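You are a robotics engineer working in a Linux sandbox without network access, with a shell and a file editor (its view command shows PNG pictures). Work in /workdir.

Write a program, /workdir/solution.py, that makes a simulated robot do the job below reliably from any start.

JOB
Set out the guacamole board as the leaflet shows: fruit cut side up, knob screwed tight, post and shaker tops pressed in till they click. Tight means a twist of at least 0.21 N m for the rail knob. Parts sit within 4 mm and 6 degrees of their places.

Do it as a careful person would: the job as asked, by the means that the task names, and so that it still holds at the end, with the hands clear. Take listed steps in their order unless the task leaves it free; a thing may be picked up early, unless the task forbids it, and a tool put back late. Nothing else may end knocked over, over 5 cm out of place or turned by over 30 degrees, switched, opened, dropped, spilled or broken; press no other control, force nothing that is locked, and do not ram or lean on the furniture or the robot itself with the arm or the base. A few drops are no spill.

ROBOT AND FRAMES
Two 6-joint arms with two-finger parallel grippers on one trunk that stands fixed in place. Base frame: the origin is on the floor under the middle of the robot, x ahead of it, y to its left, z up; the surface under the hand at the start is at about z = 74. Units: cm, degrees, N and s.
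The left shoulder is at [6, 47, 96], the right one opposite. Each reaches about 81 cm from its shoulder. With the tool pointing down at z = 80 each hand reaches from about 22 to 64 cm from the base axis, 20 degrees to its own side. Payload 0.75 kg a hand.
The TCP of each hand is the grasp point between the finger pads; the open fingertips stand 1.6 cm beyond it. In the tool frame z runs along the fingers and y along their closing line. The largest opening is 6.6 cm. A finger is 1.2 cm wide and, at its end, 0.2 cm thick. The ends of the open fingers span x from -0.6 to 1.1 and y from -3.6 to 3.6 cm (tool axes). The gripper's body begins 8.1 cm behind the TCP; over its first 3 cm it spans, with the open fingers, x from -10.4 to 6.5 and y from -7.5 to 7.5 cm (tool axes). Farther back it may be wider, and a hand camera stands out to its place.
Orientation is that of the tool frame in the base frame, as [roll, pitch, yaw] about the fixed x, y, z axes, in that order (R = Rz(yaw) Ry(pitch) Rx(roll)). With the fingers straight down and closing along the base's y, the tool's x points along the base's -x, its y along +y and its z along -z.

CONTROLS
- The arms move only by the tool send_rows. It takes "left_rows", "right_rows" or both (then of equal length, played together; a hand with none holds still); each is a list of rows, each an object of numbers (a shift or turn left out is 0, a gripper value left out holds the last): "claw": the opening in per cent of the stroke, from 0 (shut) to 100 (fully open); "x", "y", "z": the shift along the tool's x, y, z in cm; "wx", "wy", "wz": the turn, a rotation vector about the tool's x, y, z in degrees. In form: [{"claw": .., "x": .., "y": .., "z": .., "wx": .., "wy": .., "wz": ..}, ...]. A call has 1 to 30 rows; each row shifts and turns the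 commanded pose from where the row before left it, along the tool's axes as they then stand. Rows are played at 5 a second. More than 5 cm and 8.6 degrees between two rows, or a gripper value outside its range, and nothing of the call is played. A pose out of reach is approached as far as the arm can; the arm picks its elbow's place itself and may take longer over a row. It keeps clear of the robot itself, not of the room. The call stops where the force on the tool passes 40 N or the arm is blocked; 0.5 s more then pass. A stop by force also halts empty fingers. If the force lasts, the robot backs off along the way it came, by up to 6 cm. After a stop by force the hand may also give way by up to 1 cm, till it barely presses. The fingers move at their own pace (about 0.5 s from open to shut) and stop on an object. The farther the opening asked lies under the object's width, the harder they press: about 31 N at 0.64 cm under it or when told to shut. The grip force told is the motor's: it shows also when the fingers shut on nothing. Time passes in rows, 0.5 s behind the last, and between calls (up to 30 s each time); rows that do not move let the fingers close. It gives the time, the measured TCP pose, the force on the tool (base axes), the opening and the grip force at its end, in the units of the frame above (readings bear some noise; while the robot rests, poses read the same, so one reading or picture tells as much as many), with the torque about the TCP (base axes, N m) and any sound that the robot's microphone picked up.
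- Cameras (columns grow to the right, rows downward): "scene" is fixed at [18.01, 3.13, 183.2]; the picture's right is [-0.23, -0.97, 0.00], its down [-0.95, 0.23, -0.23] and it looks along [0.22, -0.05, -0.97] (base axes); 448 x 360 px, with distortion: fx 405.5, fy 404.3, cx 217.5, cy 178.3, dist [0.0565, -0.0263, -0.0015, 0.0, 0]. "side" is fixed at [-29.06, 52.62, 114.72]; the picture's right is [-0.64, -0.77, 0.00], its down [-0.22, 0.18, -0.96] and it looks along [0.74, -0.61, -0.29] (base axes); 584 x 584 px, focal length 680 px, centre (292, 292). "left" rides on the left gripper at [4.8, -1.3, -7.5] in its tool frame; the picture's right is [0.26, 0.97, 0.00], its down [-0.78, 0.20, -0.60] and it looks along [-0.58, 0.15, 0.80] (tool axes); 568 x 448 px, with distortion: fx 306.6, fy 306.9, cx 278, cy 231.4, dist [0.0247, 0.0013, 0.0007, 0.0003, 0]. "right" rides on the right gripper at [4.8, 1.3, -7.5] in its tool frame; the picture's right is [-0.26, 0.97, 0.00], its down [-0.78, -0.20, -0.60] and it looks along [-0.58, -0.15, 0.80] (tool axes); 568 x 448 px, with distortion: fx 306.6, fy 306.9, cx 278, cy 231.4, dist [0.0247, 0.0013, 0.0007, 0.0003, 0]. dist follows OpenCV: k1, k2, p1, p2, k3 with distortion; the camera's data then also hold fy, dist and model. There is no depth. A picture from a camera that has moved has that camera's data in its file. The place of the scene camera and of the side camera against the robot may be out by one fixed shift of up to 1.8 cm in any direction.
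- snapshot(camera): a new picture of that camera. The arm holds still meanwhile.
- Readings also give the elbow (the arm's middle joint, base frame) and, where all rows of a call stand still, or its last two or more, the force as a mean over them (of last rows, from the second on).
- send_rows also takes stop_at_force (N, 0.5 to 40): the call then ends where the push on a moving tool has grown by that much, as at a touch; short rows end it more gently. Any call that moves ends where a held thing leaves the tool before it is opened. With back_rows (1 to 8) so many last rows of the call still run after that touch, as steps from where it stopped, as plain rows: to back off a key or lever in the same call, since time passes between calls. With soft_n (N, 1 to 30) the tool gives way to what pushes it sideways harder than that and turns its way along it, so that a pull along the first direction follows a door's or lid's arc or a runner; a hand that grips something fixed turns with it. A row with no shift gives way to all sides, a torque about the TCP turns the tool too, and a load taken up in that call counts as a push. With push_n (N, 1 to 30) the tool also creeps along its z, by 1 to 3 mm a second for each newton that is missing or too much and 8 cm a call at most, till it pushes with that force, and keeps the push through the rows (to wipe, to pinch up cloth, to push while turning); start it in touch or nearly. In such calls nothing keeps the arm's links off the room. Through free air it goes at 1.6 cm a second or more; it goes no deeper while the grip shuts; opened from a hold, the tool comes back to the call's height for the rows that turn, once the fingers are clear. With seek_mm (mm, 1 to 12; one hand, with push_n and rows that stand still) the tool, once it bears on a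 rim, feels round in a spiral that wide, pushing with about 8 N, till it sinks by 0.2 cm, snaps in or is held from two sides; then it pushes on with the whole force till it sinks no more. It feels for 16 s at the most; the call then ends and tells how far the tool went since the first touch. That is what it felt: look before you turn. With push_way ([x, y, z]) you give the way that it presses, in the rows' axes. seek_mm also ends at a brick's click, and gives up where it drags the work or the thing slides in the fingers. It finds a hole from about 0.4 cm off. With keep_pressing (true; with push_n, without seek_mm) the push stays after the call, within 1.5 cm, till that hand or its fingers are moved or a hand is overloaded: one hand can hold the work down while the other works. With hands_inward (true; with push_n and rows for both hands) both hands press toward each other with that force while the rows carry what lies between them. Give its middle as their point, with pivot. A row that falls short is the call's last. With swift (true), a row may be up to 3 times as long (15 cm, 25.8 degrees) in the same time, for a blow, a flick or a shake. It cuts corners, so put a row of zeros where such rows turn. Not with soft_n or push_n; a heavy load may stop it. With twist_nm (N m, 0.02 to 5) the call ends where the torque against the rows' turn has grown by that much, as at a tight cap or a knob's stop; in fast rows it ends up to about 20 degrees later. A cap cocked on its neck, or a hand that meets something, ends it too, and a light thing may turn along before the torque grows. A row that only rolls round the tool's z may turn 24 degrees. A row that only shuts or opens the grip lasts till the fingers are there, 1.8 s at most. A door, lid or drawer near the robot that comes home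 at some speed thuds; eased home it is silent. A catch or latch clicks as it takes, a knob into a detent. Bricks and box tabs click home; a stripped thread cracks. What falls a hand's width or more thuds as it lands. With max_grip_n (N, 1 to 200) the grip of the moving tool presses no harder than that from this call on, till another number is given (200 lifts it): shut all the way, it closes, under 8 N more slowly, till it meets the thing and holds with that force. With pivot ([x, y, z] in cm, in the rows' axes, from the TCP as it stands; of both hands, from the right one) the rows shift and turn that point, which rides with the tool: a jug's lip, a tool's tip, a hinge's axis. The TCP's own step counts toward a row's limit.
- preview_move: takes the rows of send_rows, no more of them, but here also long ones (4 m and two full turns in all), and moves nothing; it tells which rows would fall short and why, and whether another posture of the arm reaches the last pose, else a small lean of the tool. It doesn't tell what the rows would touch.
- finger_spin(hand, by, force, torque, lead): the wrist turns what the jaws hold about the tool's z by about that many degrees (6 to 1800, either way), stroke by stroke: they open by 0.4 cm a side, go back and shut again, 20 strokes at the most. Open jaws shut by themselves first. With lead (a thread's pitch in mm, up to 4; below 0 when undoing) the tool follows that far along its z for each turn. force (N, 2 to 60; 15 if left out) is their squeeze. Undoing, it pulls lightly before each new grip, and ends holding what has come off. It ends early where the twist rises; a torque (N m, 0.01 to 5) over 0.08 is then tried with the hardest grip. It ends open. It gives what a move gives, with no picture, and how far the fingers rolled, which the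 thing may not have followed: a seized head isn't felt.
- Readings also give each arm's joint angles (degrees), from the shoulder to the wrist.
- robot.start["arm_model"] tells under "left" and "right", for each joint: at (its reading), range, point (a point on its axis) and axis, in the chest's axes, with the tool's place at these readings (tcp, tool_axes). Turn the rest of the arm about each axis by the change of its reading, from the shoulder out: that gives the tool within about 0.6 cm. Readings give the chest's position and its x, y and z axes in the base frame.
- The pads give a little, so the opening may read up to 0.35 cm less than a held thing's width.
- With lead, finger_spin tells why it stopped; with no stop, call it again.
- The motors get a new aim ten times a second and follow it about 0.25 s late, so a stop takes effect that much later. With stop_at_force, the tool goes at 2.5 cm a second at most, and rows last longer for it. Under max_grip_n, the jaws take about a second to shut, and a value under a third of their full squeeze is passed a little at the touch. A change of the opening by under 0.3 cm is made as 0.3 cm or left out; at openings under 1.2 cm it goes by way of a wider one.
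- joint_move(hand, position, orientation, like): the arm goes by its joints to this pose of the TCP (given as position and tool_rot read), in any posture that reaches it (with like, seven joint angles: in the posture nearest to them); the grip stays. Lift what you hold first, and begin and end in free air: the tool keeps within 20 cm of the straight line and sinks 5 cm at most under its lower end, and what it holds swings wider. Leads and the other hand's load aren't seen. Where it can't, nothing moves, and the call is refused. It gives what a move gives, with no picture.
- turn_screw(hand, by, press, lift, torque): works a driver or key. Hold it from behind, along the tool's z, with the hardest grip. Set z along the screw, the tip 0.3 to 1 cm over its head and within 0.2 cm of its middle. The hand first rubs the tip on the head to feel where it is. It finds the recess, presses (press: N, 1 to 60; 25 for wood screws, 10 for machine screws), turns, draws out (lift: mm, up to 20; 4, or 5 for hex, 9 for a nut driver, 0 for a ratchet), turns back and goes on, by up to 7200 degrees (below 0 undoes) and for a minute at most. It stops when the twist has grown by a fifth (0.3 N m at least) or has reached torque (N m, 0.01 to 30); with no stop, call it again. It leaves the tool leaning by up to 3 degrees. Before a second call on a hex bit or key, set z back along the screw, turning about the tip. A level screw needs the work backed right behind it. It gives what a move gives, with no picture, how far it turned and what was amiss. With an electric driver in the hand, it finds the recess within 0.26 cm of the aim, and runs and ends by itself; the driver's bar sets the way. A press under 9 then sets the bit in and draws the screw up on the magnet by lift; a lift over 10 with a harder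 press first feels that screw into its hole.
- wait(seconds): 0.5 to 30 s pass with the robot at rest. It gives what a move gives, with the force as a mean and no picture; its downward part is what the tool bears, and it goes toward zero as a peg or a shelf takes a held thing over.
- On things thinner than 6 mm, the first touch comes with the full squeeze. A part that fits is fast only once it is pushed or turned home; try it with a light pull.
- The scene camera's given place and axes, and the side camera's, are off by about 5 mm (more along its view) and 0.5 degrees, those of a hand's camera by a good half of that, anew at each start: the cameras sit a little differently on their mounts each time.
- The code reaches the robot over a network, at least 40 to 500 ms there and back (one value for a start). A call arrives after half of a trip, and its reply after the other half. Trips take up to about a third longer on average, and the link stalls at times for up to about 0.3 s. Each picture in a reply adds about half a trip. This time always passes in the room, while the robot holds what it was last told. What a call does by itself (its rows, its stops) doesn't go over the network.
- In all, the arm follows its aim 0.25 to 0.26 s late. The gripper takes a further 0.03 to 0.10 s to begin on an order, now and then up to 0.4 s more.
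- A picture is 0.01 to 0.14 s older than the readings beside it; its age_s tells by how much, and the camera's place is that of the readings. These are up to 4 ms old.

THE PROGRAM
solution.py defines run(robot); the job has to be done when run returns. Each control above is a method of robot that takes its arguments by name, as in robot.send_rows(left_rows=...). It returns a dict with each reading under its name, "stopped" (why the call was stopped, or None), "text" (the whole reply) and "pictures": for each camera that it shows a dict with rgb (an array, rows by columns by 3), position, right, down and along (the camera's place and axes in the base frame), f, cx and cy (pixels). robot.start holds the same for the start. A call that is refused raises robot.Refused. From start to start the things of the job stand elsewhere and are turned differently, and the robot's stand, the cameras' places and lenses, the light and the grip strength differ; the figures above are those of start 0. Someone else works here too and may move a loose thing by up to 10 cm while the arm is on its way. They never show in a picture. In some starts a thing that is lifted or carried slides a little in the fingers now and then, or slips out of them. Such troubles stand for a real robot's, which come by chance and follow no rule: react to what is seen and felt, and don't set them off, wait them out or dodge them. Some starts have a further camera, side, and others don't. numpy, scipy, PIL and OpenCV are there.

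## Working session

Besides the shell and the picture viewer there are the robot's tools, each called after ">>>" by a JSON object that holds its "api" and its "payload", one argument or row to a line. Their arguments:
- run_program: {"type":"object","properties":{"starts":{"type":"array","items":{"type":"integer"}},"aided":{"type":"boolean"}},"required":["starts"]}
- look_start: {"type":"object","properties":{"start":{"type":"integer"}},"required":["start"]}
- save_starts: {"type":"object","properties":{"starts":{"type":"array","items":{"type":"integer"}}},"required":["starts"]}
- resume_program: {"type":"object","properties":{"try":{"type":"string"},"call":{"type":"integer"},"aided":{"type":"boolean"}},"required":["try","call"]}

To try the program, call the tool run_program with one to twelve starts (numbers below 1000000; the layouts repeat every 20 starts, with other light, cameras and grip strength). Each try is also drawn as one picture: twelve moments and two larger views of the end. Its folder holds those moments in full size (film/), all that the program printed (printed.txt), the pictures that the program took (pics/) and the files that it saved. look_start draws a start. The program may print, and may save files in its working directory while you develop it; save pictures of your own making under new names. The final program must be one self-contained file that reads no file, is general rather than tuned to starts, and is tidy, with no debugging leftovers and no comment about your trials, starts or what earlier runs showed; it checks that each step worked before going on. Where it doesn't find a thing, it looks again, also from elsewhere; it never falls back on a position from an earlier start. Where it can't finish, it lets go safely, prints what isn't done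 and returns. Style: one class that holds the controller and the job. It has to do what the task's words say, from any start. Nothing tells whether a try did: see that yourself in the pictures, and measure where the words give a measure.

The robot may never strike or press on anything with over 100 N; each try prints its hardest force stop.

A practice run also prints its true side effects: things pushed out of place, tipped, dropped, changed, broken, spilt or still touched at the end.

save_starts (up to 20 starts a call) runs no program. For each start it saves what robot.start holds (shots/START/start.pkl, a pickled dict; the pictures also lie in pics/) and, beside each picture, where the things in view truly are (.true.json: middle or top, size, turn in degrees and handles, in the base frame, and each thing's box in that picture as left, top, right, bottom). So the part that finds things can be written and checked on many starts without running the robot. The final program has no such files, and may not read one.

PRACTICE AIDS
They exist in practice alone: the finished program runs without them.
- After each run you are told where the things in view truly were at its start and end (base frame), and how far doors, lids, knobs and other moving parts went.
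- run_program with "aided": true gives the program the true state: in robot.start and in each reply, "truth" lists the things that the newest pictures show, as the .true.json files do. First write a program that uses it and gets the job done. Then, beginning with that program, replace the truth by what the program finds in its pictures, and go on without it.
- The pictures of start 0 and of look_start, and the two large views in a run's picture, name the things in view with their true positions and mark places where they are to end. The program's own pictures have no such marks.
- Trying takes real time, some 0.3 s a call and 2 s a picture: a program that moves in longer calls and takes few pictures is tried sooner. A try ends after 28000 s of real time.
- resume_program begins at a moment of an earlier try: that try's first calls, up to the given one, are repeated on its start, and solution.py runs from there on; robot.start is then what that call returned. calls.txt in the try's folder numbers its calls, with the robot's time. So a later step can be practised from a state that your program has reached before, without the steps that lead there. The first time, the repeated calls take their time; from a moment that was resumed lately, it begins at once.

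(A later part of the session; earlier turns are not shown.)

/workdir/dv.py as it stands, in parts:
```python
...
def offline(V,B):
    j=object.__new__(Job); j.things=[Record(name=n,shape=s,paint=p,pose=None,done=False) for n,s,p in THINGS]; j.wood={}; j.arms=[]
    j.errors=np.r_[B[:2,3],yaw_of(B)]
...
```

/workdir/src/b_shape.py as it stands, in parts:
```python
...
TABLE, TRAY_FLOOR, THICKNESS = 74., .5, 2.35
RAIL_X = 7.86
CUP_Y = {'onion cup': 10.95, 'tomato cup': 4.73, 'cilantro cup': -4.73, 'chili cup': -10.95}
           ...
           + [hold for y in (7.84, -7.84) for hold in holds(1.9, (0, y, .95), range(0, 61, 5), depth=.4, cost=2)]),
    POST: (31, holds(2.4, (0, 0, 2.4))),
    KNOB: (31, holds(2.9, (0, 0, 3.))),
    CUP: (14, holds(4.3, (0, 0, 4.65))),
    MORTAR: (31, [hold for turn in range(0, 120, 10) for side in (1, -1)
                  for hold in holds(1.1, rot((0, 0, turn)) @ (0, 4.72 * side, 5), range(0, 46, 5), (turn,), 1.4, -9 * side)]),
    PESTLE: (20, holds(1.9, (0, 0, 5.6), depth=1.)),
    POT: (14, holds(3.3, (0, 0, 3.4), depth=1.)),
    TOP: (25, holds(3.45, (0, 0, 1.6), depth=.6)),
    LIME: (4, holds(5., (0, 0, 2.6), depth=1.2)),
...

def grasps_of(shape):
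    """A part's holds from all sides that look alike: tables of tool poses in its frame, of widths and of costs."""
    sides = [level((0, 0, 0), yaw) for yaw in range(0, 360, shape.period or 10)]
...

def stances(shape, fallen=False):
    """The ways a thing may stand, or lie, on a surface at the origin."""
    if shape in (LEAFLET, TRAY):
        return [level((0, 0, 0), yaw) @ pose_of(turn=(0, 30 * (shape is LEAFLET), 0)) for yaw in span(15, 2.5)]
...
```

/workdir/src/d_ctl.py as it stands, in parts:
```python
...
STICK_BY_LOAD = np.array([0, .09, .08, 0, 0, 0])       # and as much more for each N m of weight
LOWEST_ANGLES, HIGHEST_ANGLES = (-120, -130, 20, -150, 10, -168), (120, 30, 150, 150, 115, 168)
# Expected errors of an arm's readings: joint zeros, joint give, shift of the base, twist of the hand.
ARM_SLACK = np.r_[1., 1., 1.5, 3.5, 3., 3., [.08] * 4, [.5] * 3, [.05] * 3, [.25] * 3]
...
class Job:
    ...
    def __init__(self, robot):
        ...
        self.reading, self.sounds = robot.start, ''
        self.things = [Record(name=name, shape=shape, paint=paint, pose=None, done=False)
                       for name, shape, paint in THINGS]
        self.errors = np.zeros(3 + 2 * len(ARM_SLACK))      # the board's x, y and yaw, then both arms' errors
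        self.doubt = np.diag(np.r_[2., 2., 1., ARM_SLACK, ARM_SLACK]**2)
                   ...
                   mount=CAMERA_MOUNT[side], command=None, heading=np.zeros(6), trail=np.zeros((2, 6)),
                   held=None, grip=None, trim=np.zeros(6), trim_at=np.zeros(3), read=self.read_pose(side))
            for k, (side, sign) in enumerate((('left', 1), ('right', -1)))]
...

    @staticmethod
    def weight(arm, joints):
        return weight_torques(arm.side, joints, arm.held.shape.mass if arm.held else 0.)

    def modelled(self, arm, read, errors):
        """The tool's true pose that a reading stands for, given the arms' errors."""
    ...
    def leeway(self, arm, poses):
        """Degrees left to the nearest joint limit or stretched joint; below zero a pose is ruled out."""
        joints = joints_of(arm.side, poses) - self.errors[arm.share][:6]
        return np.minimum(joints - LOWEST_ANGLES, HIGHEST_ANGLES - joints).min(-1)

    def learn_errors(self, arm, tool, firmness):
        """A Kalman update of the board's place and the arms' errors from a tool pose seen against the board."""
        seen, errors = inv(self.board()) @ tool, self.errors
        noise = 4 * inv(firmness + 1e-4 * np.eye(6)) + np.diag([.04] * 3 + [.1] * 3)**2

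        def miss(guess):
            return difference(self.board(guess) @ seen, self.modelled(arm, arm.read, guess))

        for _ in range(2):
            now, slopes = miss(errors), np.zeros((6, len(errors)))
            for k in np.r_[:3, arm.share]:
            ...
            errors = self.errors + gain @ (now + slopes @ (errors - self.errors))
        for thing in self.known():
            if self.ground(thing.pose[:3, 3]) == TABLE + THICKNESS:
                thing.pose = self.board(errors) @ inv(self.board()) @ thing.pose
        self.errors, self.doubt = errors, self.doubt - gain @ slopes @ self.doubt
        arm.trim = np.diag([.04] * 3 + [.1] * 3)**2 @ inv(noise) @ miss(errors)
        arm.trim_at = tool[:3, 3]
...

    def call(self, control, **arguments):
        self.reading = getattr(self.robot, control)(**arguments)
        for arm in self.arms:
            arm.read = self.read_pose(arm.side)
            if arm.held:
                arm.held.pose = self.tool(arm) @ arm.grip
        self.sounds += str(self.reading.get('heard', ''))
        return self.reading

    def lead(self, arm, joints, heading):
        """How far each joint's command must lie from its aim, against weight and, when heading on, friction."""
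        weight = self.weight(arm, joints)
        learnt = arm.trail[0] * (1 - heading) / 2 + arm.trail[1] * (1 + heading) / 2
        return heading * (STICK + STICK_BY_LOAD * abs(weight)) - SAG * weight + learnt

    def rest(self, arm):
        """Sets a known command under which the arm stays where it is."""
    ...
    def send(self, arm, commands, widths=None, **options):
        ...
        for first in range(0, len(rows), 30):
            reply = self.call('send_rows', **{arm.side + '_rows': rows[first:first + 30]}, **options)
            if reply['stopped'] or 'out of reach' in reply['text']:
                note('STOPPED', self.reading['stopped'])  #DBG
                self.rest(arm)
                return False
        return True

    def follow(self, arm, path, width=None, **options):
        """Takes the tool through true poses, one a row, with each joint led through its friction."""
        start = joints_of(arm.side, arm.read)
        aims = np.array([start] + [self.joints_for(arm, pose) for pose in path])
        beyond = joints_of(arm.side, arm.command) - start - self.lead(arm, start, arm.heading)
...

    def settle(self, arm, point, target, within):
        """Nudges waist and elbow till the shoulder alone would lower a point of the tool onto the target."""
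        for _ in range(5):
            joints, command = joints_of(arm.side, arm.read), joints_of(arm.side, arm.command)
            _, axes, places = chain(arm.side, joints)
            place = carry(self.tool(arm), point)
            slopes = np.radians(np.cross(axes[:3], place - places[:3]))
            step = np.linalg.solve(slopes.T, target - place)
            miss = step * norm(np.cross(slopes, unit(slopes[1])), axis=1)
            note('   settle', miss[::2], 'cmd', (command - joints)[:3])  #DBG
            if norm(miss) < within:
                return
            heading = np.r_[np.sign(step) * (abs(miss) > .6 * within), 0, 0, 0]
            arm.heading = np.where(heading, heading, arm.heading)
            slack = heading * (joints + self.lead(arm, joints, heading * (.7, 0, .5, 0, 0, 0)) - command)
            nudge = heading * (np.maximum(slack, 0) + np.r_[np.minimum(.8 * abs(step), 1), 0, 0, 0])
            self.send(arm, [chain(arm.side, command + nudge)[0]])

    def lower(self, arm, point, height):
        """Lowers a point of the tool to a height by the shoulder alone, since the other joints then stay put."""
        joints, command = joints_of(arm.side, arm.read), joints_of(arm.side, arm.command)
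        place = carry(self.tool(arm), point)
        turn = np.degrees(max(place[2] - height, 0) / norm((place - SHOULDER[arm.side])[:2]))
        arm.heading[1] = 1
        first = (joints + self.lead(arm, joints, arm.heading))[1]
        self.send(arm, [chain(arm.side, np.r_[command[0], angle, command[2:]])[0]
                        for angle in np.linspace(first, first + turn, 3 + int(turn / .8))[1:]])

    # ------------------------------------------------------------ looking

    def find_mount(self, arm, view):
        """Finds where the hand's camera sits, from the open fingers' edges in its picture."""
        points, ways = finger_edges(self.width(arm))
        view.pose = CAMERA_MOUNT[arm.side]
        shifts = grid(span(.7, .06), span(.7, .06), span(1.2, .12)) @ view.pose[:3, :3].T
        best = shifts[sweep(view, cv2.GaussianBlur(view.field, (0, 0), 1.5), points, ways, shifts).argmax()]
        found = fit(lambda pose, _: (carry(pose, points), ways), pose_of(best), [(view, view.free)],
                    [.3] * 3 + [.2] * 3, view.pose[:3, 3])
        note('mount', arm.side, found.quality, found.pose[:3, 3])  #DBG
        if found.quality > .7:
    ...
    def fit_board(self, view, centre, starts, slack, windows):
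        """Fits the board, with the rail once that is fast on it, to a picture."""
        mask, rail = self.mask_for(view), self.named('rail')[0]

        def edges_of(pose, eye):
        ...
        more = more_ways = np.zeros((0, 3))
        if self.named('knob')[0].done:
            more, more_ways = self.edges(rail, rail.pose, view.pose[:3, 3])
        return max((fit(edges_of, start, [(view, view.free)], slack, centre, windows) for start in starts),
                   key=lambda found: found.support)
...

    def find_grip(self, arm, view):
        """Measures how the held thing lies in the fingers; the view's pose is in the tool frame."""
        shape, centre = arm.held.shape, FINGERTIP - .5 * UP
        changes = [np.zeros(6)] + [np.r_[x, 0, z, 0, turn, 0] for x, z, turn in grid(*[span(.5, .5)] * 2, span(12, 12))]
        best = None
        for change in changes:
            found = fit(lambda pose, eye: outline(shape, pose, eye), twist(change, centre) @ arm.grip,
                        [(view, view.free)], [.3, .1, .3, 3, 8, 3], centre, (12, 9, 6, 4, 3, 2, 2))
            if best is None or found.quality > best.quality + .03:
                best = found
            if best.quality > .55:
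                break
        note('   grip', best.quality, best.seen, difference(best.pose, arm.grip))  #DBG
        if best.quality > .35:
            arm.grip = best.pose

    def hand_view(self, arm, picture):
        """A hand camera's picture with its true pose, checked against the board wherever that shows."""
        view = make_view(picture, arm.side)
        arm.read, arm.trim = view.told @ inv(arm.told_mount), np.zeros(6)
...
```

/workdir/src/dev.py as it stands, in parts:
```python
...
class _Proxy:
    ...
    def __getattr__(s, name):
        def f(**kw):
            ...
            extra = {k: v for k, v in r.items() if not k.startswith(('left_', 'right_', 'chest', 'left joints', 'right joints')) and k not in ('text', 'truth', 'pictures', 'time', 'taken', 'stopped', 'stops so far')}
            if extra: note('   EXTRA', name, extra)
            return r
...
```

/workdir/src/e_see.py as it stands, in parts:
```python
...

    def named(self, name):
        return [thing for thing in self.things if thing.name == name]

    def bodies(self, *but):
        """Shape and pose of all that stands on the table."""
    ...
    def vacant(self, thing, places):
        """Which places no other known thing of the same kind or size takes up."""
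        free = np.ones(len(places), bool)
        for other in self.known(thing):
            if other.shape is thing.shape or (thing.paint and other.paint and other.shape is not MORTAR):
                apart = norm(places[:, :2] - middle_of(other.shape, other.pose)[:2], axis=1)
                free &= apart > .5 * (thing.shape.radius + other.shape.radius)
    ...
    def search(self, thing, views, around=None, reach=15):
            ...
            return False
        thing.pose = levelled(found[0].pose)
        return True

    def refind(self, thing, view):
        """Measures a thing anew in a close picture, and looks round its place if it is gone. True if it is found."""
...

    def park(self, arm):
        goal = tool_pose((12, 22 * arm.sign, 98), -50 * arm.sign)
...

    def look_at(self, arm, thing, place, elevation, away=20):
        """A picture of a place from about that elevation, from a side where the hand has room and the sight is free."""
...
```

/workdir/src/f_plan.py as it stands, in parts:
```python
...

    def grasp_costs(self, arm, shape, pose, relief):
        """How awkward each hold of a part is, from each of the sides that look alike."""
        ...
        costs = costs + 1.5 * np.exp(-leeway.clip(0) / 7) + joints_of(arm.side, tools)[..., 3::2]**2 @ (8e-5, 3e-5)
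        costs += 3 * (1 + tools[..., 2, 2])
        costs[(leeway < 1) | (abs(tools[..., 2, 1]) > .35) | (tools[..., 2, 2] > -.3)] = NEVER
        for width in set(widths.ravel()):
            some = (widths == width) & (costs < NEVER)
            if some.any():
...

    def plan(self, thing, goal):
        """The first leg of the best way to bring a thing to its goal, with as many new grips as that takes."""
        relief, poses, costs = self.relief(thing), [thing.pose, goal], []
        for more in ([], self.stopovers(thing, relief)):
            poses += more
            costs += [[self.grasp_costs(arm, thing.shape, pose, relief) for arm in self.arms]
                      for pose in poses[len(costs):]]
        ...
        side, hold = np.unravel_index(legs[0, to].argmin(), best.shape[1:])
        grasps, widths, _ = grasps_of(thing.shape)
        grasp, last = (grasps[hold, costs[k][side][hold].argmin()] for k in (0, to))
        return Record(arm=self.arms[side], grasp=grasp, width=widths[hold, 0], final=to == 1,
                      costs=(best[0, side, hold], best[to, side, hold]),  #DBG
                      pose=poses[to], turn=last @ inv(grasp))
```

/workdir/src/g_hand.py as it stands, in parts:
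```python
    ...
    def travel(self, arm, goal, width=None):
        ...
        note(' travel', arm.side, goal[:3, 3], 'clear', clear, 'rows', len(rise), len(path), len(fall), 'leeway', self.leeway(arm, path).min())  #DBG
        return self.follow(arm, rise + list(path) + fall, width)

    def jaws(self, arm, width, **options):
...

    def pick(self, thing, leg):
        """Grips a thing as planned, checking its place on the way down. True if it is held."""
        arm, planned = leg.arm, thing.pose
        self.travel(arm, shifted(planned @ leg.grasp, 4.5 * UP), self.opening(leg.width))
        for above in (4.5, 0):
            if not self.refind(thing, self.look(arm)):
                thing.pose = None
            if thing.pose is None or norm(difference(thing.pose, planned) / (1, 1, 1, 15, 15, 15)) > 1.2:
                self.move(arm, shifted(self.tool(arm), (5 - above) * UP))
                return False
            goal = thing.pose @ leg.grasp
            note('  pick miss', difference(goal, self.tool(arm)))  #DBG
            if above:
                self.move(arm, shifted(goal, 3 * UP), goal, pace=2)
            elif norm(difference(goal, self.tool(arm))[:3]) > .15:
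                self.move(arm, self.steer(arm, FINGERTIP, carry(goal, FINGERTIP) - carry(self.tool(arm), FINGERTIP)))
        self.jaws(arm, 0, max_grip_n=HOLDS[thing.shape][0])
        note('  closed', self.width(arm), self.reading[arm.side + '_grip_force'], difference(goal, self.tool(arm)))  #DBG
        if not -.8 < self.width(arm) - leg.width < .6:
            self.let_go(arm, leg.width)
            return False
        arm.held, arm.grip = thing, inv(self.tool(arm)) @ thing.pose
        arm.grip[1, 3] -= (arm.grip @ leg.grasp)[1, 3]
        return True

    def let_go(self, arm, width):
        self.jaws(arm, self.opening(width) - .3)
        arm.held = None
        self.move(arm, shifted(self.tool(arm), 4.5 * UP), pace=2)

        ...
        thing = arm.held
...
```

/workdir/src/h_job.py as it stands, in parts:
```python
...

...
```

View /workdir/start0/pics/000_side.png

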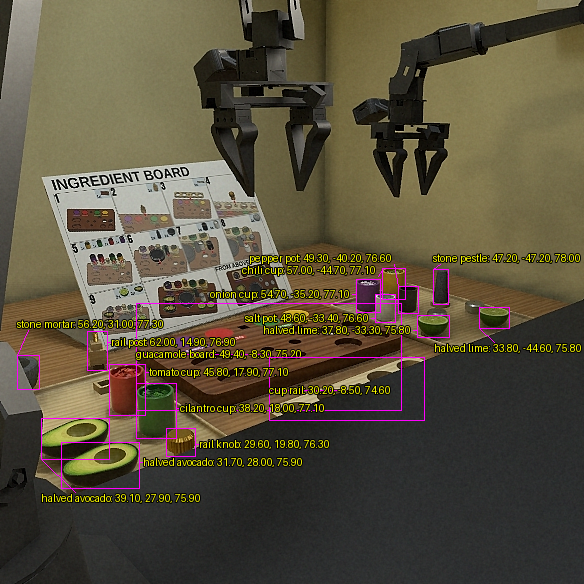

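```bash
cd /workdir && python3 - <<'E'
def sub(p,pairs):
    s=open(p).read()
    for a,b in pairs:
        if isinstance(a,tuple):
            i=s.index(a[0]); j=s.index(a[1],i) if a[1] else len(s); s=s[:i]+b+s[j:]
        else:
            assert s.count(a)==1,(p,a,s.count(a)); s=s.replace(a,b)
    open(p,'w').write(s)
open('ed.py','w').write('''def sub(p,*pairs):
    p='/workdir/src/'+p; s=open(p).read()
    for a,b in zip(pairs[::2],pairs[1::2]):
        if isinstance(a,tuple):
            i=s.index(a[0]); j=s.index(a[1],i+1) if a[1] else len(s); s=s[:i]+b+s[j:]
        else:
            assert s.count(a)==1,(p,a,s.count(a)); s=s.replace(a,b)
    open(p,'w').write(s)
''')
E
python3 - <<'E'
import sys; sys.path.insert(0,'/workdir')
from ed import sub
sub('b_shape.py',
"CUP: (14,","CUP: (31,","PESTLE: (20,","PESTLE: (31,","POT: (14,","POT: (31,","TOP: (25,","TOP: (31,",
"\n\ndef stances",'''
# The leaflet's steps: the thing, its place on the board, and how far above that place it meets a rim.
STEPS = (('post', (RAIL_X, 0, -1), 1), ('rail', (RAIL_X, 0, RAIL_Z), 1.13), ('knob', (RAIL_X, 0, 4.15), .55),
         *[(name, (RAIL_X, y, 0), RAIL_Z + RAIL.height) for name, y in CUP_Y.items()],
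         ('mortar', (*MORTAR_AT, -1), 1), ('pestle', (*PESTLE_AT, -1), .8),
         *[(name, (*at, -1), 1) for name, at in POT_AT.items()],
         *[('shaker top', (*at, 2.5), .7) for at in POT_AT.values()],
         *[('lime', (*at, -1), .1) for at in LIME_AT], *[('avocado', (*at, -1), .1) for at in AVOCADO_AT])


def stances''',
"RAIL_X = 7.86","RAIL_X, RAIL_Z = 7.86, 2.22")
sub('d_ctl.py',
"(120, 30, 150, 150, 115, 168)\n","""(120, -12, 150, 150, 115, 168)
# Some points of the hand that must stay ahead of the robot's body or above it.
KNUCKLES, BODY_FRONT, BODY_TOP = np.array([(5, 0, -16.8), (0, 8, -10), (0, -8, -10), (-8, 0, -10)]), 16.3, 95.
""",
("        self.things = [Record(name","        self.errors = "),'''        self.things = [Record(name=name, shape=shape, paint=paint, pose=None, lost_at=None, place=None, done=False,
                              clicked=False, bad_grips=[], bad_sightings=[]) for name, shape, paint in THINGS]
        self.steps = []
        for name, at, entry in STEPS:
            thing = next(thing for thing in self.things if thing.name == name and thing.place is None)
            thing.place, thing.entry = level(at), entry
            self.steps.append(thing)
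        self.post, self.rail, self.knob = self.steps[:3]
        self.scene_pose = self.rail_home = None
''',
"held=None, grip=None,","held=None, grip=None, pinch=0.,",
("        joints = joints_of(arm.side, poses) - self.errors","    def learn_errors"),'''        joints = joints_of(arm.side, poses) - self.errors[arm.share][:6]
        x, _, z = np.moveaxis(poses[..., :3, :3] @ KNUCKLES.T + poses[..., :3, 3:], -2, 0)
        return np.minimum(np.minimum(joints - LOWEST_ANGLES, HIGHEST_ANGLES - joints).min(-1),
                          4 * np.maximum(x - BODY_FRONT, z - BODY_TOP).min(-1))

    def shift_board(self, errors):
        """Takes new errors, and moves what stands on the board along with it."""
        for thing in self.known():
            if self.ground(thing.pose[:3, 3]) == TABLE + THICKNESS:
                thing.pose = self.board(errors) @ inv(self.board()) @ thing.pose
        self.errors = errors

''',
("        for thing in self.known():\n            if self.ground(thing.pose[:3, 3]) == TABLE + THICKNESS:\n                thing.pose = self.board(errors) @ inv(self.board()) @ thing.pose\n        self.errors, self.doubt","        arm.trim = np.diag"),
"        self.shift_board(errors)\n        self.doubt = self.doubt - gain @ slopes @ self.doubt\n",
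("    def call(self","    def lead"),'''    def call(self, control, **arguments):
        self.reading = getattr(self.robot, control)(**arguments)
        for arm in self.arms:
            arm.read = self.read_pose(arm.side)
            if arm.held:
                arm.held.pose = self.tool(arm) @ arm.grip
        self.sounds += str(self.reading.get('heard', ''))
        return self.reading

    def check_hold(self, arm):
        if arm.held and self.width(arm) < min(.5 * arm.pinch, 1):
            thing, arm.held = arm.held, None
            self.lose(thing)
            raise InterruptedError(f'the {thing.name} slipped out of the fingers')

''',
("            reply = self.call('send_rows'","    def follow"),'''            reply = self.call('send_rows', **{arm.side + '_rows': rows[first:first + 30]}, **options)
            stopped = reply['stopped'] or 'out of reach' in reply['text']
            if stopped:
                note('STOPPED', self.reading['stopped'])  #DBG
                self.rest(arm)
            self.check_hold(arm)
            if stopped:
                return False
        return True

''',
("    def settle(self","    # ------------------------------------------------------------ looking"),'''    def settle(self, arm, point, target, within):
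        """Nudges waist and elbow till the shoulder alone would lower a point of the tool onto the target."""
        extra = np.zeros(6)
        for _ in range(6):
            joints = joints_of(arm.side, arm.read)
            _, axes, places = chain(arm.side, joints)
            place = carry(self.tool(arm), point)
            slopes = np.radians(np.cross(axes[:3], place - places[:3]))
            step = np.linalg.solve(slopes.T, target - place)
            miss = step * norm(np.cross(slopes, unit(slopes[1])), axis=1)
            note('   settle', miss[::2], place[2] - target[2])  #DBG
            if norm(miss) < within:
                return
            step = np.r_[step.clip(-2, 2) * (abs(miss) > .6 * within), 0, 0, 0]
            aim, arm.heading = joints + step, np.zeros(6)
            extra *= extra * step > 0
            nudged, eased = aim + self.lead(arm, aim, np.sign(step)) + extra, aim + self.lead(arm, aim, arm.heading)
            self.send(arm, [chain(arm.side, command)[0] for command in ((nudged + eased) / 2, nudged, nudged, eased)])
            extra += .6 * (aim - joints_of(arm.side, arm.read))

    def lower(self, arm, point, height):
        """Lowers a point of the tool to a height by the shoulder alone, since the other joints then stay put."""
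        joints, place = joints_of(arm.side, arm.read), carry(self.tool(arm), point)
        turn = np.degrees(max(place[2] - height, 0) / norm((place - SHOULDER[arm.side])[:2]))
        arm.heading = np.eye(6)[1]
        first = joints + self.lead(arm, joints, arm.heading)
        self.send(arm, [chain(arm.side, first + angle * arm.heading)[0]
                        for angle in np.linspace(0, turn, 3 + int(turn / .6))])

    def press(self, arm, force):
        """Presses straight down for a moment, each joint's command lying as far ahead as its share asks."""
        joints = joints_of(arm.side, arm.read)
        push = joint_torques(arm.side, joints, -force * UP) / STIFFNESS
        joints = joints + self.lead(arm, joints, np.zeros(6))
        if self.send(arm, [chain(arm.side, joints + share * push)[0] for share in (.2, .4, .6, .8, .9, 1, 1)]):
            note('   pressed', force, self.reading[arm.side + '_contact_force'], joints_of(arm.side, arm.read) - joints + self.lead(arm, joints, np.zeros(6)))  #DBG
            self.rest(arm)

''',
"        mask, rail = self.mask_for(view), self.named('rail')[0]\n","        mask = self.mask_for(view)\n",
("        if self.named('knob')[0].done:","        return max((fit"),'''        if self.knob.done:
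            more, more_ways = self.edges(self.rail, self.rail.pose, view.pose[:3, 3])
''',
("    def find_grip","    def hand_view"),'''    def find_grip(self, arm, view):
        """Measures how the held thing lies in the fingers; the view's pose is in the tool frame."""
        shape, centre, best = arm.held.shape, FINGERTIP - .5 * UP, None
        guesses = grid(span(.5, .5), span(.5, .5), span(24, 12))
        for x, z, turn in sorted(guesses, key=lambda guess: norm(guess / (1, 1, 20))):
            found = fit(lambda pose, eye: outline(shape, pose, eye), twist(np.r_[x, 0, z, 0, turn, 0], centre) @ arm.grip,
                        [(view, view.free)], [.2, .06, .2, 2, 6, 2], centre, (12, 9, 6, 4, 3, 2, 2))
            moved = found.pose @ inv(arm.grip)
            found.merit = found.quality - norm(np.r_[(carry(moved, centre) - centre) * (.06, .2, .06),
                                                     rotvec(moved) * (.006, .002, .006)])
            if best is None or found.merit > best.merit:
                best = found
            if best.merit > .68:
                break
        note('   grip', best.quality, best.seen, difference(best.pose, arm.grip))  #DBG
        if best.merit > .33:
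            arm.grip = best.pose

''')
sub('e_see.py',
("    def named","    def bodies"),'''    @staticmethod
    def lose(thing):
        thing.lost_at, thing.pose = thing.pose[:3, 3], None

''',
"        free = np.ones(len(places), bool)\n",'''        free = np.ones(len(places), bool)
        for sighting in thing.bad_sightings[-3:]:
            free &= norm(places[:, :2] - sighting[:2], axis=1) > 1.2
''',
"        thing.pose = levelled(found[0].pose)\n","        thing.pose = levelled(found[0].pose)\n",
("    def refind","    def park"),'''    def refind(self, thing, views):
        """Measures a thing anew in close pictures, upright unless it clearly leans. True if it is still about there."""
        shifts, scores = grid(span(1.5, .15), span(1.5, .15), span(.4, .4)), 0
        for view in views:
            points, ways = self.edges(thing, thing.pose, view.pose[:3, 3])
            field = cv2.GaussianBlur(view.field * view.free[..., None], (0, 0), 3)
            scores = scores + sweep(view, field, points, ways, shifts)
        found = []
        for shift, (pose, tilt) in product((np.zeros(3), shifts[np.argmax(scores)]),
                                           ((levelled(thing.pose), .3), (thing.pose, 5)) if views else ()):
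            found.append(self.measure(thing, views, shifted(pose, shift), [.4, .4, .15, tilt, tilt, 4],
                                      (12, 9, 6, 4, 3, 2, 2)))
            if tilt < 1:
                found[-1].pose = levelled(found[-1].pose)
            found[-1].merit = (found[-1].quality * found[-1].support / (found[-1].support + 4) - .01 * tilt
                               - norm((found[-1].pose - thing.pose)[:3, 3] * (.03, .03, .1)))
        best = max(found, key=lambda entry: entry.merit, default=Record(merit=0))
        if found: note('  refind', thing.name, np.array([f.merit for f in found]), difference(best.pose, thing.pose))  #DBG
        if best.merit > .36:
            thing.pose = best.pose
            trace_things(self, views[-1])  #DBG
        return best.merit > .36

''',
("    def look_at",None),'''    def look_round(self, thing, place, elevation, away, count):
        """Pictures of a place from about that elevation, from sides where a hand has room and the sight is free."""
        arm = min(self.arms, key=lambda arm: norm(place - SHOULDER[arm.side]))
        tools = np.array([tool_pose((0, 0, 0), yaw, 53 - elevation + extra)
                          for yaw in range(0, 360, 10) for extra in (-8, 0, 8, 16, 24, 32)])
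        tools[:, :3, 3] = place - tools[:, :3, :3] @ carry(arm.mount, away * unit(np.array([0, -.15, 1])))
        eyes = (tools @ arm.mount)[:, :3, 3]
        sides, leeway = unit(eyes - place), self.leeway(arm, tools)
        room = -self.intrusion(self.relief(), tools, hand_points(STROKE))[:, -1]
        costs = (np.exp(-leeway.clip(0) / 5) + 4 * abs(np.arcsin(sides[:, 2]) - np.radians(elevation))
                 + abs(joints_of(arm.side, tools) - joints_of(arm.side, self.tool(arm))).max(1) / 150
                 + NEVER * ((leeway < 1) | (room < 1.3)))
        around = place + np.c_[circle(2, count=6), [.3] * 6]
        for k in np.flatnonzero(costs < NEVER):
            costs[k] -= 3 * self.unhidden(thing, around, eyes[k]).mean()
        views = []
        self.park(self.arms[arm is self.left])
        while len(views) < count and costs.min() < NEVER / 2:
            best = costs.argmin()
            self.travel(arm, tools[best], STROKE)
            views.append(self.look(arm))
            costs += 3 * np.exp(-(norm(sides - sides[best], axis=1) / .6)**2)
        return views

    def find_feet(self, mortar):
        """Finds how the mortar is turned; its feet only show from low down."""
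        def feet(pose, eye):
            points, ways = self.edges(mortar, pose, eye)
            low = carry(inv(pose), points)[:, 2] < 1.2
            return points[low], ways[low]

        views, yaws, scores = self.look_round(mortar, carry(mortar.pose, UP), 20, 21, 2), np.arange(-60, 60, 2), 0
        for view in views:
            if self.refind(mortar, [view]):
                field, eye = cv2.GaussianBlur(view.field * view.free[..., None], (0, 0), 1.2), view.pose[:3, 3]
                upright = mortar.pose @ level((0, 0, 0), -yaw_of(mortar.pose))
                edges = [feet(upright @ level((0, 0, 0), yaw), eye) for yaw in yaws]
                scores = scores + np.array([(sweep(view, field, *e, np.zeros((1, 3)))[0] - .1) * len(e[0]) for e in edges])
                mortar.pose = upright @ level((0, 0, 0), yaws[scores.argmax()])
                note('feet', yaws[scores.argmax()], scores[::3].round())  #DBG
                trace_things(self, view)  #DBG
        if np.isscalar(scores):
            self.lose(mortar)

    def scene_view(self):
        picture = self.robot.snapshot(camera='scene')['pictures']['scene']
        view = make_view(picture, 'scene')
        if self.scene_pose is not None:
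            view.pose = self.scene_pose
        trace_view(self, view, picture, None)  #DBG
        return view

    def overview(self, shift=(0, 0, 0), turn=0):
        """Pictures of the whole table from both hands, from their viewpoints shifted and turned."""
        views = []
        for arm in self.arms[::-1]:
            self.park(self.arms[arm is self.left])
            for *place, yaw, lean in VIEWPOINTS:
                place = carry(self.board(), np.add(place, shift) * (1, arm.sign, 1))
                views += self.view_from(arm, place, (yaw + turn) * arm.sign, lean)
        self.park(self.left)
        for view in views:
            if view.anchored:
                view.pose = self.board() @ inv(view.board) @ view.pose
            else:
                view.pose = self.modelled(view.arm, view.read, self.errors) @ view.arm.mount
        return views

    def hunt(self, thing):
        """Looks again for a thing, from ever more sides: round its last place, then all over. True if it is found."""
        if thing.lost_at is not None:
            place = np.r_[thing.lost_at[:2], self.ground(thing.lost_at) + 2]
            views = self.look_round(thing, place, 55, 30, 3)
            for arm in self.arms:
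                self.park(arm)
            if self.search(thing, views + [self.scene_view()], place, 16):
                return True
        for shift, turn in (((5, 0, -2), 25), ((2, 6, 0), -25)):
            if self.search(thing, self.overview(shift, turn) + [self.scene_view()]):
                return True
            thing.bad_sightings.clear()
        return False

    def survey(self):
        """Finds the board, gauges both arms against it, and finds the parts."""
        for arm in self.arms:
            self.find_mount(arm, make_view(self.robot.start['pictures'][arm.side], arm.side))
            self.rest(arm)
            self.park(arm)
        scene = self.scene_view()
        board = self.find_board(scene)
        self.errors[:3] = *board[:2, 3], yaw_of(board)
        views = self.overview() + [scene]
        self.scene_pose = scene.pose = self.board() @ inv(board) @ scene.pose
        for thing in self.things:
            self.search(thing, views)
        scene.entry.update(pose=scene.pose, board=self.board()); trace_things(self, scene)  #DBG
        self.rail_home = self.rail.pose

''')
sub('f_plan.py',
"    def grasp_costs(self, arm, shape, pose, relief):","    def grasp_costs(self, arm, thing, pose, relief):",
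"grasps_of(shape)\n        tools","grasps_of(thing.shape)\n        tools",
"        costs += 3 * (1 + tools[..., 2, 2])\n","""        costs += 3 * (1 + tools[..., 2, 2])
        for tool in thing.bad_grips:
            costs += 6 * np.exp(-np.square((tools - tool) / (.5, .5, .5, 3)).sum((-2, -1)))
""",
"self.grasp_costs(arm, thing.shape, pose, relief)","self.grasp_costs(arm, thing, pose, relief)",
"    def plan(self, thing, goal):","    def plan(self, thing):",
"bring a thing to its goal,","bring a thing to its place,",
"[thing.pose, goal], []","[thing.pose, self.board() @ thing.place], []",
"pose=poses[to], turn=last @ inv(grasp))","target=inv(self.board()) @ poses[to] @ last @ inv(grasp))")
sub('g_hand.py',
"        return self.follow(arm, rise + list(path) + fall, width)\n","""        if arm.held: note('   tilt on the way', max(tilt_of(p @ arm.grip) for p in path))  #DBG
        if not self.follow(arm, rise + list(path) + fall, width):
            raise InterruptedError('the arm was stopped on its way')
""",
("    def pick(self",None),'''    def pick(self, thing, leg):
        """Grips a thing as planned, checking its place on the way down."""
        arm, planned = leg.arm, thing.pose
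        self.park(self.arms[arm is self.left])
        self.travel(arm, shifted(planned @ leg.grasp, 4.5 * UP), self.opening(leg.width))
        for above in (True, False):
            if not self.refind(thing, [self.look(arm)]):
                raise InterruptedError(f'the {thing.name} is not seen where it was')
            if norm(difference(thing.pose, planned) / (1, 1, 1, 15, 15, 15)) > 1.2:
                raise InterruptedError(f'the {thing.name} stands otherwise than planned')
            goal = thing.pose @ leg.grasp
            note('  pick miss', difference(goal, self.tool(arm)))  #DBG
            if above:
                self.move(arm, shifted(goal, 3 * UP), goal, pace=2)
            elif norm(difference(goal, self.tool(arm))[:3]) > .15:
                self.move(arm, self.steer(arm, FINGERTIP, carry(goal, FINGERTIP) - carry(self.tool(arm), FINGERTIP)))
        self.jaws(arm, 0, max_grip_n=HOLDS[thing.shape][0])
        note('  closed', self.width(arm), self.reading[arm.side + '_grip_force'], difference(goal, self.tool(arm)))  #DBG
        if not -.8 < self.width(arm) - leg.width < .6:
            self.jaws(arm, self.opening(leg.width))
            raise InterruptedError(f'the fingers missed the {thing.name}')
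        arm.held, arm.grip, arm.pinch = thing, inv(self.tool(arm)) @ thing.pose, leg.width
        arm.grip[1, 3] -= (arm.grip @ leg.grasp)[1, 3]

    def let_go(self, arm):
        thing, arm.held = arm.held, None
        self.jaws(arm, self.opening(arm.pinch) - .3)
        self.move(arm, shifted(self.tool(arm), 4.5 * UP), pace=2)

    def line_up(self, arm, target, entry, within):
        """Brings the held thing over a target (in the board's frame), looking till it is there."""
        thing = arm.held
        above = shifted(self.board() @ target, (max(entry, .6) + .9) * UP) @ inv(arm.grip)
        if norm(difference(above, self.tool(arm))[:2]) > 2:
            self.travel(arm, above)
        for _ in range(4):
            self.look(arm)
            goal = shifted(self.board() @ target, (entry + .7) * UP)
            miss = difference(goal, thing.pose)
            miss[5] *= thing.shape.period > 0
            note('  line up', miss)  #DBG
            if abs(miss[:3]).max() > .5 or norm(miss[3:]) > 2:
                self.move(arm, twist(miss, thing.pose[:3, 3]) @ self.tool(arm), pace=1)
            if abs(miss[:3]).max() < .9 and norm(miss[3:]) < 4:
                break
        self.settle(arm, arm.grip[:3, 3], goal[:3, 3] - .7 * UP, within)

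    def feel_in(self, arm):
        down = -self.tool(arm)[2, :3]
        self.call('send_rows', **{arm.side + '_rows': [{'x': 0}] * 2}, push_n=9, seek_mm=4, push_way=down.tolist())
        self.rest(arm)
        self.check_hold(arm)
        self.doubt[:3, :3] += np.diag([.05, .05, .1])**2

    def press_home(self, arm):
        """Presses ever harder till a click is heard. True if it is."""
        for force in (24, 30, 34, None):
            if self.sounds.rfind('snap') > self.sounds.rfind('pop'):
                return True
            if force:
                self.press(arm, force)
        return False

    def seat(self, arm, target):
        """One try at getting the held thing into its place; if that fails, it is lifted off again."""
        thing = arm.held
        self.line_up(arm, target, thing.entry, .08)
        foot, floor = arm.grip[:3, 3], (self.board() @ target)[:3, 3]
        if thing.shape in (POST, TOP):
            self.sounds = ''
        self.lower(arm, foot, floor[2] + max(thing.entry - .7, -.25))
        note('  entered', difference(inv(self.board()) @ thing.pose, target))  #DBG
        if thing.pose[2, 3] > floor[2] + max(thing.entry - .35, .25) and thing.shape not in (CUP, LIME, AVOCADO):
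            self.feel_in(arm)
        elif thing.pose[2, 3] < floor[2] + max(thing.entry - .25, .6):
            if thing.pose[2, 3] > floor[2] + 1:
                self.move(arm, shifted(self.tool(arm), floor + .3 * UP - thing.pose[:3, 3]), pace=1)
            self.lower(arm, foot, floor[2] - .25)
        note('  down', difference(inv(self.board()) @ thing.pose, target))  #DBG
        self.look(arm)
        note('  seen', difference(inv(self.board()) @ thing.pose, target)); note_truth(self, thing)  #DBG
        if self.sits(thing, .4, min(.45, max(.3, .6 * thing.entry)), 8):
            thing.clicked = thing.shape in (POST, TOP) and self.press_home(arm)
            if thing.clicked or thing.shape not in (POST, TOP):
                return True
        self.move(arm, shifted(self.tool(arm), (floor[2] + thing.entry + 1.2 - thing.pose[2, 3]) * UP), pace=1)
        return False

    def set_down(self, arm, target):
        self.line_up(arm, target, 0, .3)
        self.lower(arm, arm.grip[:3, 3], (self.board() @ target)[2, 3] - .25)
        self.let_go(arm)

''')
open('/workdir/src/h_job.py','w').write('''    # ------------------------------------------------------------ the job

    def sits(self, thing, aside=.35, above=.35, degrees=5):
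        """Whether a thing is known to be in its place, within some limits."""
        if thing.pose is None:
            return False
        pose = inv(self.board() @ thing.place) @ thing.pose
        turn = abs(wrap(yaw_of(pose), thing.shape.period)) if thing.shape.period else 0
        return norm(pose[:2, 3]) < aside and pose[2, 3] < above and max(tilt_of(pose), turn) < degrees

    def inspect(self, thing):
        """Measures a thing from two sides; if it is gone, it counts as lost."""
        if not self.refind(thing, self.look_round(thing, middle_of(thing.shape, thing.pose), 45, 20, 2)):
            thing.bad_sightings.append(thing.pose[:3, 3])
            self.lose(thing)

    def carry_leg(self, thing, leg):
        """Takes a thing to its place or to a stopover, and sees how it has come to stand."""
        arm, origin = leg.arm, inv(self.board()) @ thing.pose
        try:
            self.pick(thing, leg)
            if not leg.final:
                self.set_down(arm, leg.target)
            elif any(self.seat(arm, leg.target) for _ in range(4)):
                self.let_go(arm)
            else:
                raise InterruptedError(f'the {thing.name} did not go in')
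            seen = self.refind(thing, [self.look(arm)])
            note('  SET', thing.name, leg.final, seen, difference(inv(self.board()) @ thing.pose, leg.target)); note_truth(self, thing)  #DBG
            if seen and (self.sits(thing) or not leg.final):
                return
        except InterruptedError as trouble:
            note('TROUBLE', trouble)  #DBG
            thing.bad_grips.append(self.board() @ (leg.target if arm.held else origin) @ leg.grasp)
            self.move(arm, shifted(self.tool(arm), 3 * UP), pace=2)
            if arm.held:
                self.set_down(arm, origin)
        if thing.pose is not None:
            self.inspect(thing)

    def bring(self, thing):
        """Brings a thing to its place, with new grips and new looks as needed. True once it is seen to sit there."""
        for _ in range(9):
            if self.sits(thing) and (thing.clicked or thing.shape not in (POST, TOP)):
                return True
            if thing.pose is None and not self.hunt(thing):
                return False
            if thing.shape is MORTAR:
                self.find_feet(thing)
            if thing.pose is not None:
                note_truth(self, thing); note('   believed', (inv(self.board()) @ thing.pose)[:3, 3], yaw_of(inv(self.board()) @ thing.pose), tilt_of(thing.pose))  #DBG
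                leg = self.plan(thing)
                if leg is None:
                    return False
                note('LEG', thing.name, leg.arm.side, leg.final, 'lean', np.degrees(np.arcsin(-leg.grasp[2, 0])), np.array(leg.costs))  #DBG
                self.carry_leg(thing, leg)
        return False

    def stroke_for(self, knob):
        """The arm and the tool poses (in the knob's frame) of the longest easy clockwise turn about the knob."""
        grasps, relief, strokes = grasps_of(KNOB)[0], self.relief(knob, self.post), []
        for arm in self.arms:
            costs = self.grasp_costs(arm, knob, knob.pose, relief)
            worst = costs
            for count in range(1, 13):
                worst = np.maximum(worst, np.roll(costs, count, 1))
                hold, side = np.unravel_index(worst.argmin(), worst.shape)
                strokes.append((worst.min() + 30 / count, arm, grasps[hold, side], 10 * count))
        return min(strokes, key=lambda stroke: stroke[0])[1:]

    def screw(self, knob):
        """Turns the knob down stroke by stroke with a light grip, then tightens it with a firm one."""
        def turned(angle):
            return self.board() @ level((RAIL_X, 0, height), -angle) @ grasp

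        height = knob.place[2, 3]
        knob.pose = self.board() @ knob.place
        arm, grasp, sweep_angle = self.stroke_for(knob)
        note('STROKE', arm.side, sweep_angle, 'lean', np.degrees(np.arcsin(-grasp[2, 0])))  #DBG
        self.park(self.arms[arm is self.left])
        self.travel(arm, shifted(turned(0), 3 * UP), 5)
        self.move(arm, turned(0), pace=1.5)
        angles = np.linspace(0, sweep_angle, int(sweep_angle / 7.5) + 2)
        for count in range(30):
            if count % 2 == 0:
                view = self.look(arm)
                found = self.measure(knob, [view], knob.pose, [.1, .1, .3, 1, 1, 1], (9, 6, 4, 3, 2, 2))
                knob.pose = found.pose
                height = np.clip(knob.pose[2, 3] - TABLE - THICKNESS, 3.42, 4.3)
                note('  knob', found.quality, (inv(self.board()) @ knob.pose)[:3, 3]); note_truth(self, knob); trace_things(self, view)  #DBG
            self.jaws(arm, 0, max_grip_n=10)
            note('   grip at', difference(turned(0), self.tool(arm)), self.width(arm), self.reading[arm.side + '_torque'])  #DBG
            if self.width(arm) < 2:
                return False
            free = self.follow(arm, [shifted(turned(angle), -.4 * UP) for angle in angles[1:]], twist_nm=.15)
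            now = -yaw_of(self.tool(arm) @ inv(turned(0)))
            note('   turned', now, difference(turned(now), self.tool(arm)), self.width(arm), self.reading[arm.side + '_torque'], self.reading[arm.side + '_contact_force'])  #DBG
            self.jaws(arm, 5)
            self.follow(arm, [turned(angle) for angle in angles[angles < max(now - 1, 1)][::-1]])
            if not free and height < 3.6:
                break
        for _ in range(2):
            self.jaws(arm, 0, max_grip_n=200)
            free = self.follow(arm, [shifted(turned(angle), -.4 * UP) for angle in np.arange(1, 30) * 1.5], twist_nm=.35)
            now = -yaw_of(self.tool(arm) @ inv(turned(0)))
            note('   tight', now, difference(turned(now), self.tool(arm)), self.width(arm), self.reading[arm.side + '_torque'], self.reading[arm.side + '_contact_force'])  #DBG
            self.jaws(arm, 5)
            self.move(arm, turned(0))
            self.look(arm); note_truth(self, knob)  #DBG
        arm.pinch = 4
        self.let_go(arm)
        self.inspect(self.rail)
        note('  RAIL', difference(inv(self.board()) @ self.rail.pose, self.rail.place)); note_truth(self, self.rail); note_truth(self, knob)  #DBG
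        return True

    def work(self):
        for thing in self.steps:
            if not thing.done:
                checkpoint(self, thing.name)  #DBG
                thing.done = self.bring(thing)
                if thing is self.knob and thing.done:
                    thing.done = False  #DBG
                    checkpoint(self, 'screw')  #DBG
                    thing.done = self.screw(thing)
                note('DONE', thing.name, thing.done)  #DBG
                if not thing.done and thing in self.steps[:3]:
                    return


def run(robot):
    Job(robot).run()
''')
sub('dev.py',
"if extra: note('   EXTRA', name, extra)","""if extra: note('   EXTRA', name, extra, *[(r[s + '_torque'], r[s + '_contact_force']) for s in ('left', 'right') if s + '_rows' in kw])""")
E
cat > exp_a.py <<'E'
def _main(robot):
    j=restore(robot); k=int(_os.getcwd().split('start')[-1])
    j.steps=j.steps[:3] if k<20 else j.steps[7:13]
    if k>=20: j.steps=[Record(done=True)]*3+j.steps
    j.work()
E
./build.py exp_a.py && cat cal/p1.py
```

```text
from dv import *
import time,os
lib._LOG.out=open(os.devnull,'w')
PL=[('post',(RAIL_X,0,-1.35)),('rail',(RAIL_X,0,2.07)),('knob',(RAIL_X,0,4.3))]+[(n,(RAIL_X,y,-.3)) for n,y in CUP_Y.items()]+[('mortar',(*MORTAR_AT,-.5)),('pestle',(*PESTLE_AT,-1))]+[(n,(*a,-.6)) for n,a in POT_AT.items()]+[('shaker top',(*a,2.9)) for a in POT_AT.values()]+[('lime',(*a,-1)) for a in LIME_AT]+[('avocado',(*a,-1)) for a in AVOCADO_AT]
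R={}
for k in range(20):
    j=planjob(k); t0=time.time()
    if k==3: j.things[-1].pose=level((63.1,29.4,75.2),-12)@pose_of(turn=(0,90,0))@pose_of((0,0,-2.85))
    if k==19: j.things[-1].pose=level((69.3,18.6,76.2),15)@pose_of(turn=(0,73,0))@level((0,0,-2.85),45)
    for i,(n,at) in enumerate(PL):
        th=[t for t in j.named(n) if not t.done][0]; goal=j.board()@level(at); s=''
        for _ in range(5):
            leg=j.plan(th,goal)
            if leg is None: s+='NONE'; break
            s+=f'{leg.arm.side[0].upper()}{lean_yaw(leg.grasp)[0]}({leg.costs[0]:.0f},{leg.costs[1]:.0f})'+('*' if n=='rail' and leg.width<3 else ''); th.pose=leg.pose@leg.turn
            if leg.final: break
        th.pose=goal; th.done=True; R.setdefault((i,n),[]).append(s)
print(time.time()-t0)
for n,v in R.items(): print(n[1],' '.join(v))
```

```bash
cd /workdir && cat > cal/p1.py <<'E'
from dv import *
import time,os
lib._LOG.out=open(os.devnull,'w')
R={}
for k in range(20):
    j=planjob(k); t0=time.time()
    if k==3: j.things[-1].pose=level((63.1,29.4,75.2),-12)@pose_of(turn=(0,90,0))@pose_of((0,0,-2.85))
    if k==19: j.things[-1].pose=level((69.3,18.6,76.2),15)@pose_of(turn=(0,73,0))@level((0,0,-2.85),45)
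    for i,th in enumerate(j.steps):
        s=''; n=th.name
        for _ in range(5):
            leg=j.plan(th)
            if leg is None: s+='NONE'; break
            s+=f'{leg.arm.side[0].upper()}{lean_yaw(leg.grasp)[0]}'+(f'({leg.costs[0]:.0f},{leg.costs[1]:.0f})' if max(leg.costs)>3.5 else '')+('*' if n=='rail' and leg.width<3 else ''); th.pose=j.board()@leg.target
            if leg.final: break
        th.pose=j.board()@th.place; th.done=True; R.setdefault((i,n),[]).append(s)
        if n=='knob':
            a,g,sw=j.stroke_for(th); R.setdefault((i,'screw'),[]).append(f'{a.side[0]}{lean_yaw(g)[0]}/{sw}')
for n,v in R.items(): print(n[1],' '.join(v))
E
sed -i 's/pose=None,done=False) for n,s,p/pose=None,done=False,bad_sightings=[]) for n,s,p/' dv.py; ./py cal/p1.py; cat cal/d1.sh cal/d1.py
```

```text
post L25R25 L35 NONE L75R50 L15R25 L15R20 NONE NONE L25R25 L20R25 L25R15 L25R25 L15R40 L20R25 L25R35 L25R25 L25R25 L5R15 L20R25 NONE
rail R25 R20 R30(3,5)* R30 R20 R20 R30(3,5)* R30(3,5)* R20 R25 R15 R20 R20(3,4)* R25 R30 R25 R20 R10 R20 R35
knob R40 L30 R55 L45 R45 R40 L55(2,4) L50 R30 R30 R30 R40 L35 R40 R35 R35 R40 R30 R35 R45
screw r35/100 r35/120 r50/70 r40/100 r40/110 r30/100 r50/70 r45/60 r35/110 r35/100 r30/120 r35/110 r40/80 r35/100 r40/90 r40/110 r30/100 r25/120 r40/110 r45/80
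onion cup R40 R35 R5L35 R45 R40 R40 R5L35 R20L30 R40 R40 R30 R40 R5L15 R45 R50(2,4) R40 R40 R30 R40 R55(2,4)
tomato cup L45 L20 L45(2,4) L35 L40 L45(2,4) L45 L40 L40 L40 L45 L50(2,4) L30 L45 L5R40(1,10) L45 L40 L35 L45 L5R55(2,11)
cilantro cup R45 L45(2,4) L5R35 L0R20 L0R15 L5R15 L0R35 L0R30 R40 R50 R40 R40 L0R25 R35 L5R25 R55 R45 R40 L5R15 L5R30
chili cup R10 R10 R35 R15 R10 R15 R30 R20 R10 R10 R20 R15 R20 R10 R15 R15 R10 R5 R10 R30
mortar L20 L5 L20 L10 L20 L20 L20 L10 L20 L15 L30 L25 L5 L15 L30 L20 L15 L10 L25 L35
pestle R0 R0 R15 R5 R5 R0 R15 R15 R5 R0 R0 R0 R5 R5 R10 R5 R0 R0 R5 R10
salt pot R0 R0 R10 R5 R0 R0 R10 R10 R5 R0 R0 R0 R5 R5 R5 R0 R5 R-5 R0 R5
pepper pot R0 R0 R5 R0 R0 R0 R5 R5 R0 R0 R0 R0 R0 R0 R5 R0 R0 R0 R0 R5
shaker top R0 R0 R5 R0 R0 R0 R5 R5 R0 R0 R0 R-5 R0 R0 R0 R0 R0 R-5 R0 R5
shaker top R0 R0 R5 R0 R0 R0 R0 R0 R0 R-5 R0 R0 R0 R0 R5 R0 R0 R-5 R-5 R0
lime R5 R5 R15 R5 R5 R5 R15 R15 R5 R0 R5 R5 R15 R5 R5 R5 R0 R5 R5 R15
lime R-5 R-5 R-5 R-5 R-5 R-5 R-5 R-5 R-5 R-5 R-5 R-5 R-5 R-5 R-5 R-5 R-5 R-5 R-5 R5
avocado L20 L0 L20 L5 L10 L20(2,4) L-20 L10 L15 L5 L20 L20 L5 L15 L-30(1,5) L-20 L10 L5 L15 L30(2,4)
avocado L5 L20 L5 L5(0,4) L5 L5 L5 L0 L5 L5 L10 L10 L0 L0 L10 L5 L5 L5 L10 L15
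cd /workdir; (./py cal/d1.py 0 1 2 3 4 5 6 7 8 9 > tmp/o1 2>&1 &  ./py cal/d1.py 10 11 12 13 14 15 16 17 18 19 > tmp/o2 2>&1; wait); cat tmp/o1 tmp/o2 | grep -v '\^\^'
from dv import *
import time,os
lib._LOG.out=open(os.devnull,'w')
R={}
for k in map(int,sys.argv[1:]):
    V,T,B=layout(k); j=offline(V,B); tops=pickle.load(open('cal/tops.pkl','rb'))[k]
    T=T+[dict(name='shaker top',centre=[*p[:2,3],75.5],yaw=0,tilt=0) for p in tops]
    for th in j.things:
        t0=time.time(); ok=j.search(th,V); dt=time.time()-t0
        C=[t for t in T if th.name in t['name'] and (th.name!='rail' or t['name']=='cup rail')]
        if not j.last: print(k,th.name,'NONE'); continue
        f=j.last[0]; c=middle_of(th.shape,f.pose); e=np.zeros(3); dy=dtl=0
        if C:
            t=min(C,key=lambda t:norm(c-t['centre'])); e=c-t['centre']; dtl=tilt_of(f.pose)-t['tilt']
            if th.shape.period and t['tilt']<20: dy=wrap(yaw_of(f.pose)-t['yaw']-(-90 if th.name=='avocado' else 90),th.shape.period)
        else: e[2]=f.pose[2,3]-74
        false=max([g.merit for g in j.last if C and min(norm(middle_of(th.shape,g.pose)-t['centre']) for t in C)>1.2]+[0])
        R.setdefault(th.name,[]).append([f.merit,f.like,false,norm(e[:2]),e[2],abs(dy),abs(dtl),dt])
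        if not ok or norm(e)>.7 or abs(dy)>5 or abs(dtl)>5: print(k,th.name,ok,'merit',round(f.merit,2),round(f.like,2),e,round(dy),round(dtl))
    pickle.dump(([t.pose for t in j.things],B,survey(k)[13]['errors']),open(f'cal/lay{k}.pkl','wb'))
for n,X in R.items(): X=np.array(X); print(f'{n:13}','min',X.min(0)[:2],'med',np.median(X,0)[[0,1,3,4,7]],'max',X.max(0)[2:7])
```

```bash
cd /workdir && python3 - <<'E'
from ed import sub
sub('d_ctl.py',"(120, -12, 150","(120, -10, 150")
sub('b_shape.py',"holds(2.4, (0, 0, 2.4)))","holds(2.4, (0, 0, 2.5)) + holds(.75, (0, 0, 5.3), range(-120, 121, 10), range(0, 90, 15), .5, cost=4))")
sub('g_hand.py',
("    def press_home","    def seat"),'''    def press_home(self, arm):
        """Presses the held thing down ever harder till a click is heard."""
        for force in (0, 24, 30, 34):
            if force:
                self.press(arm, force)
            arm.held.clicked = self.sounds.rfind('snap') > self.sounds.rfind('pop')
            if arm.held.clicked:
                return
        arm.held.bad_grips.append(self.tool(arm))

''',
"        if thing.shape in (POST, TOP):\n            self.sounds = ''\n","",
("            thing.clicked = thing.shape in","        self.move(arm, shifted(self.tool(arm), (floor[2]"),"            return True\n")
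sub('h_job.py',
"        arm, origin = leg.arm, inv(self.board()) @ thing.pose\n","        arm, origin, seated, self.sounds = leg.arm, inv(self.board()) @ thing.pose, self.sits(thing), ''\n",
"""            elif any(self.seat(arm, leg.target) for _ in range(4)):
""","""            elif seated or any(self.seat(arm, leg.target) for _ in range(4)):
                if thing.shape in (POST, TOP):
                    self.press_home(arm)
""")
E
./build.py exp_a.py; (./py cal/p1.py | head -1 & ./py cal/d1.py 3 19 | grep -i "post\|mortar"; wait)
```

```text
post L25R25 L35 L15R40(5,8) L75R50 L15R25 L15R20 L25R40(5,8) L50(6,9) L20R20 L20R25 L20R15 L20R20 L15R35 L20R25 L25R30 L25R25 L20R20 L5R15 L20R25 NONE
3 post False merit 0.25 0.32 [  0.52 -60.35   1.64] 0 -83
19 post True merit 0.37 0.41 [  3.29 -58.53  -1.04] 0 9
mortar        min [0.72 0.82] med [0.73 0.82 0.36 0.2  3.53] max [0.   0.37 0.28 1.78 1.43]
post          min [0.25 0.32] med [ 0.31  0.37 59.49  0.3  32.96] max [ 0.37 60.36  1.64  0.   83.09]
```

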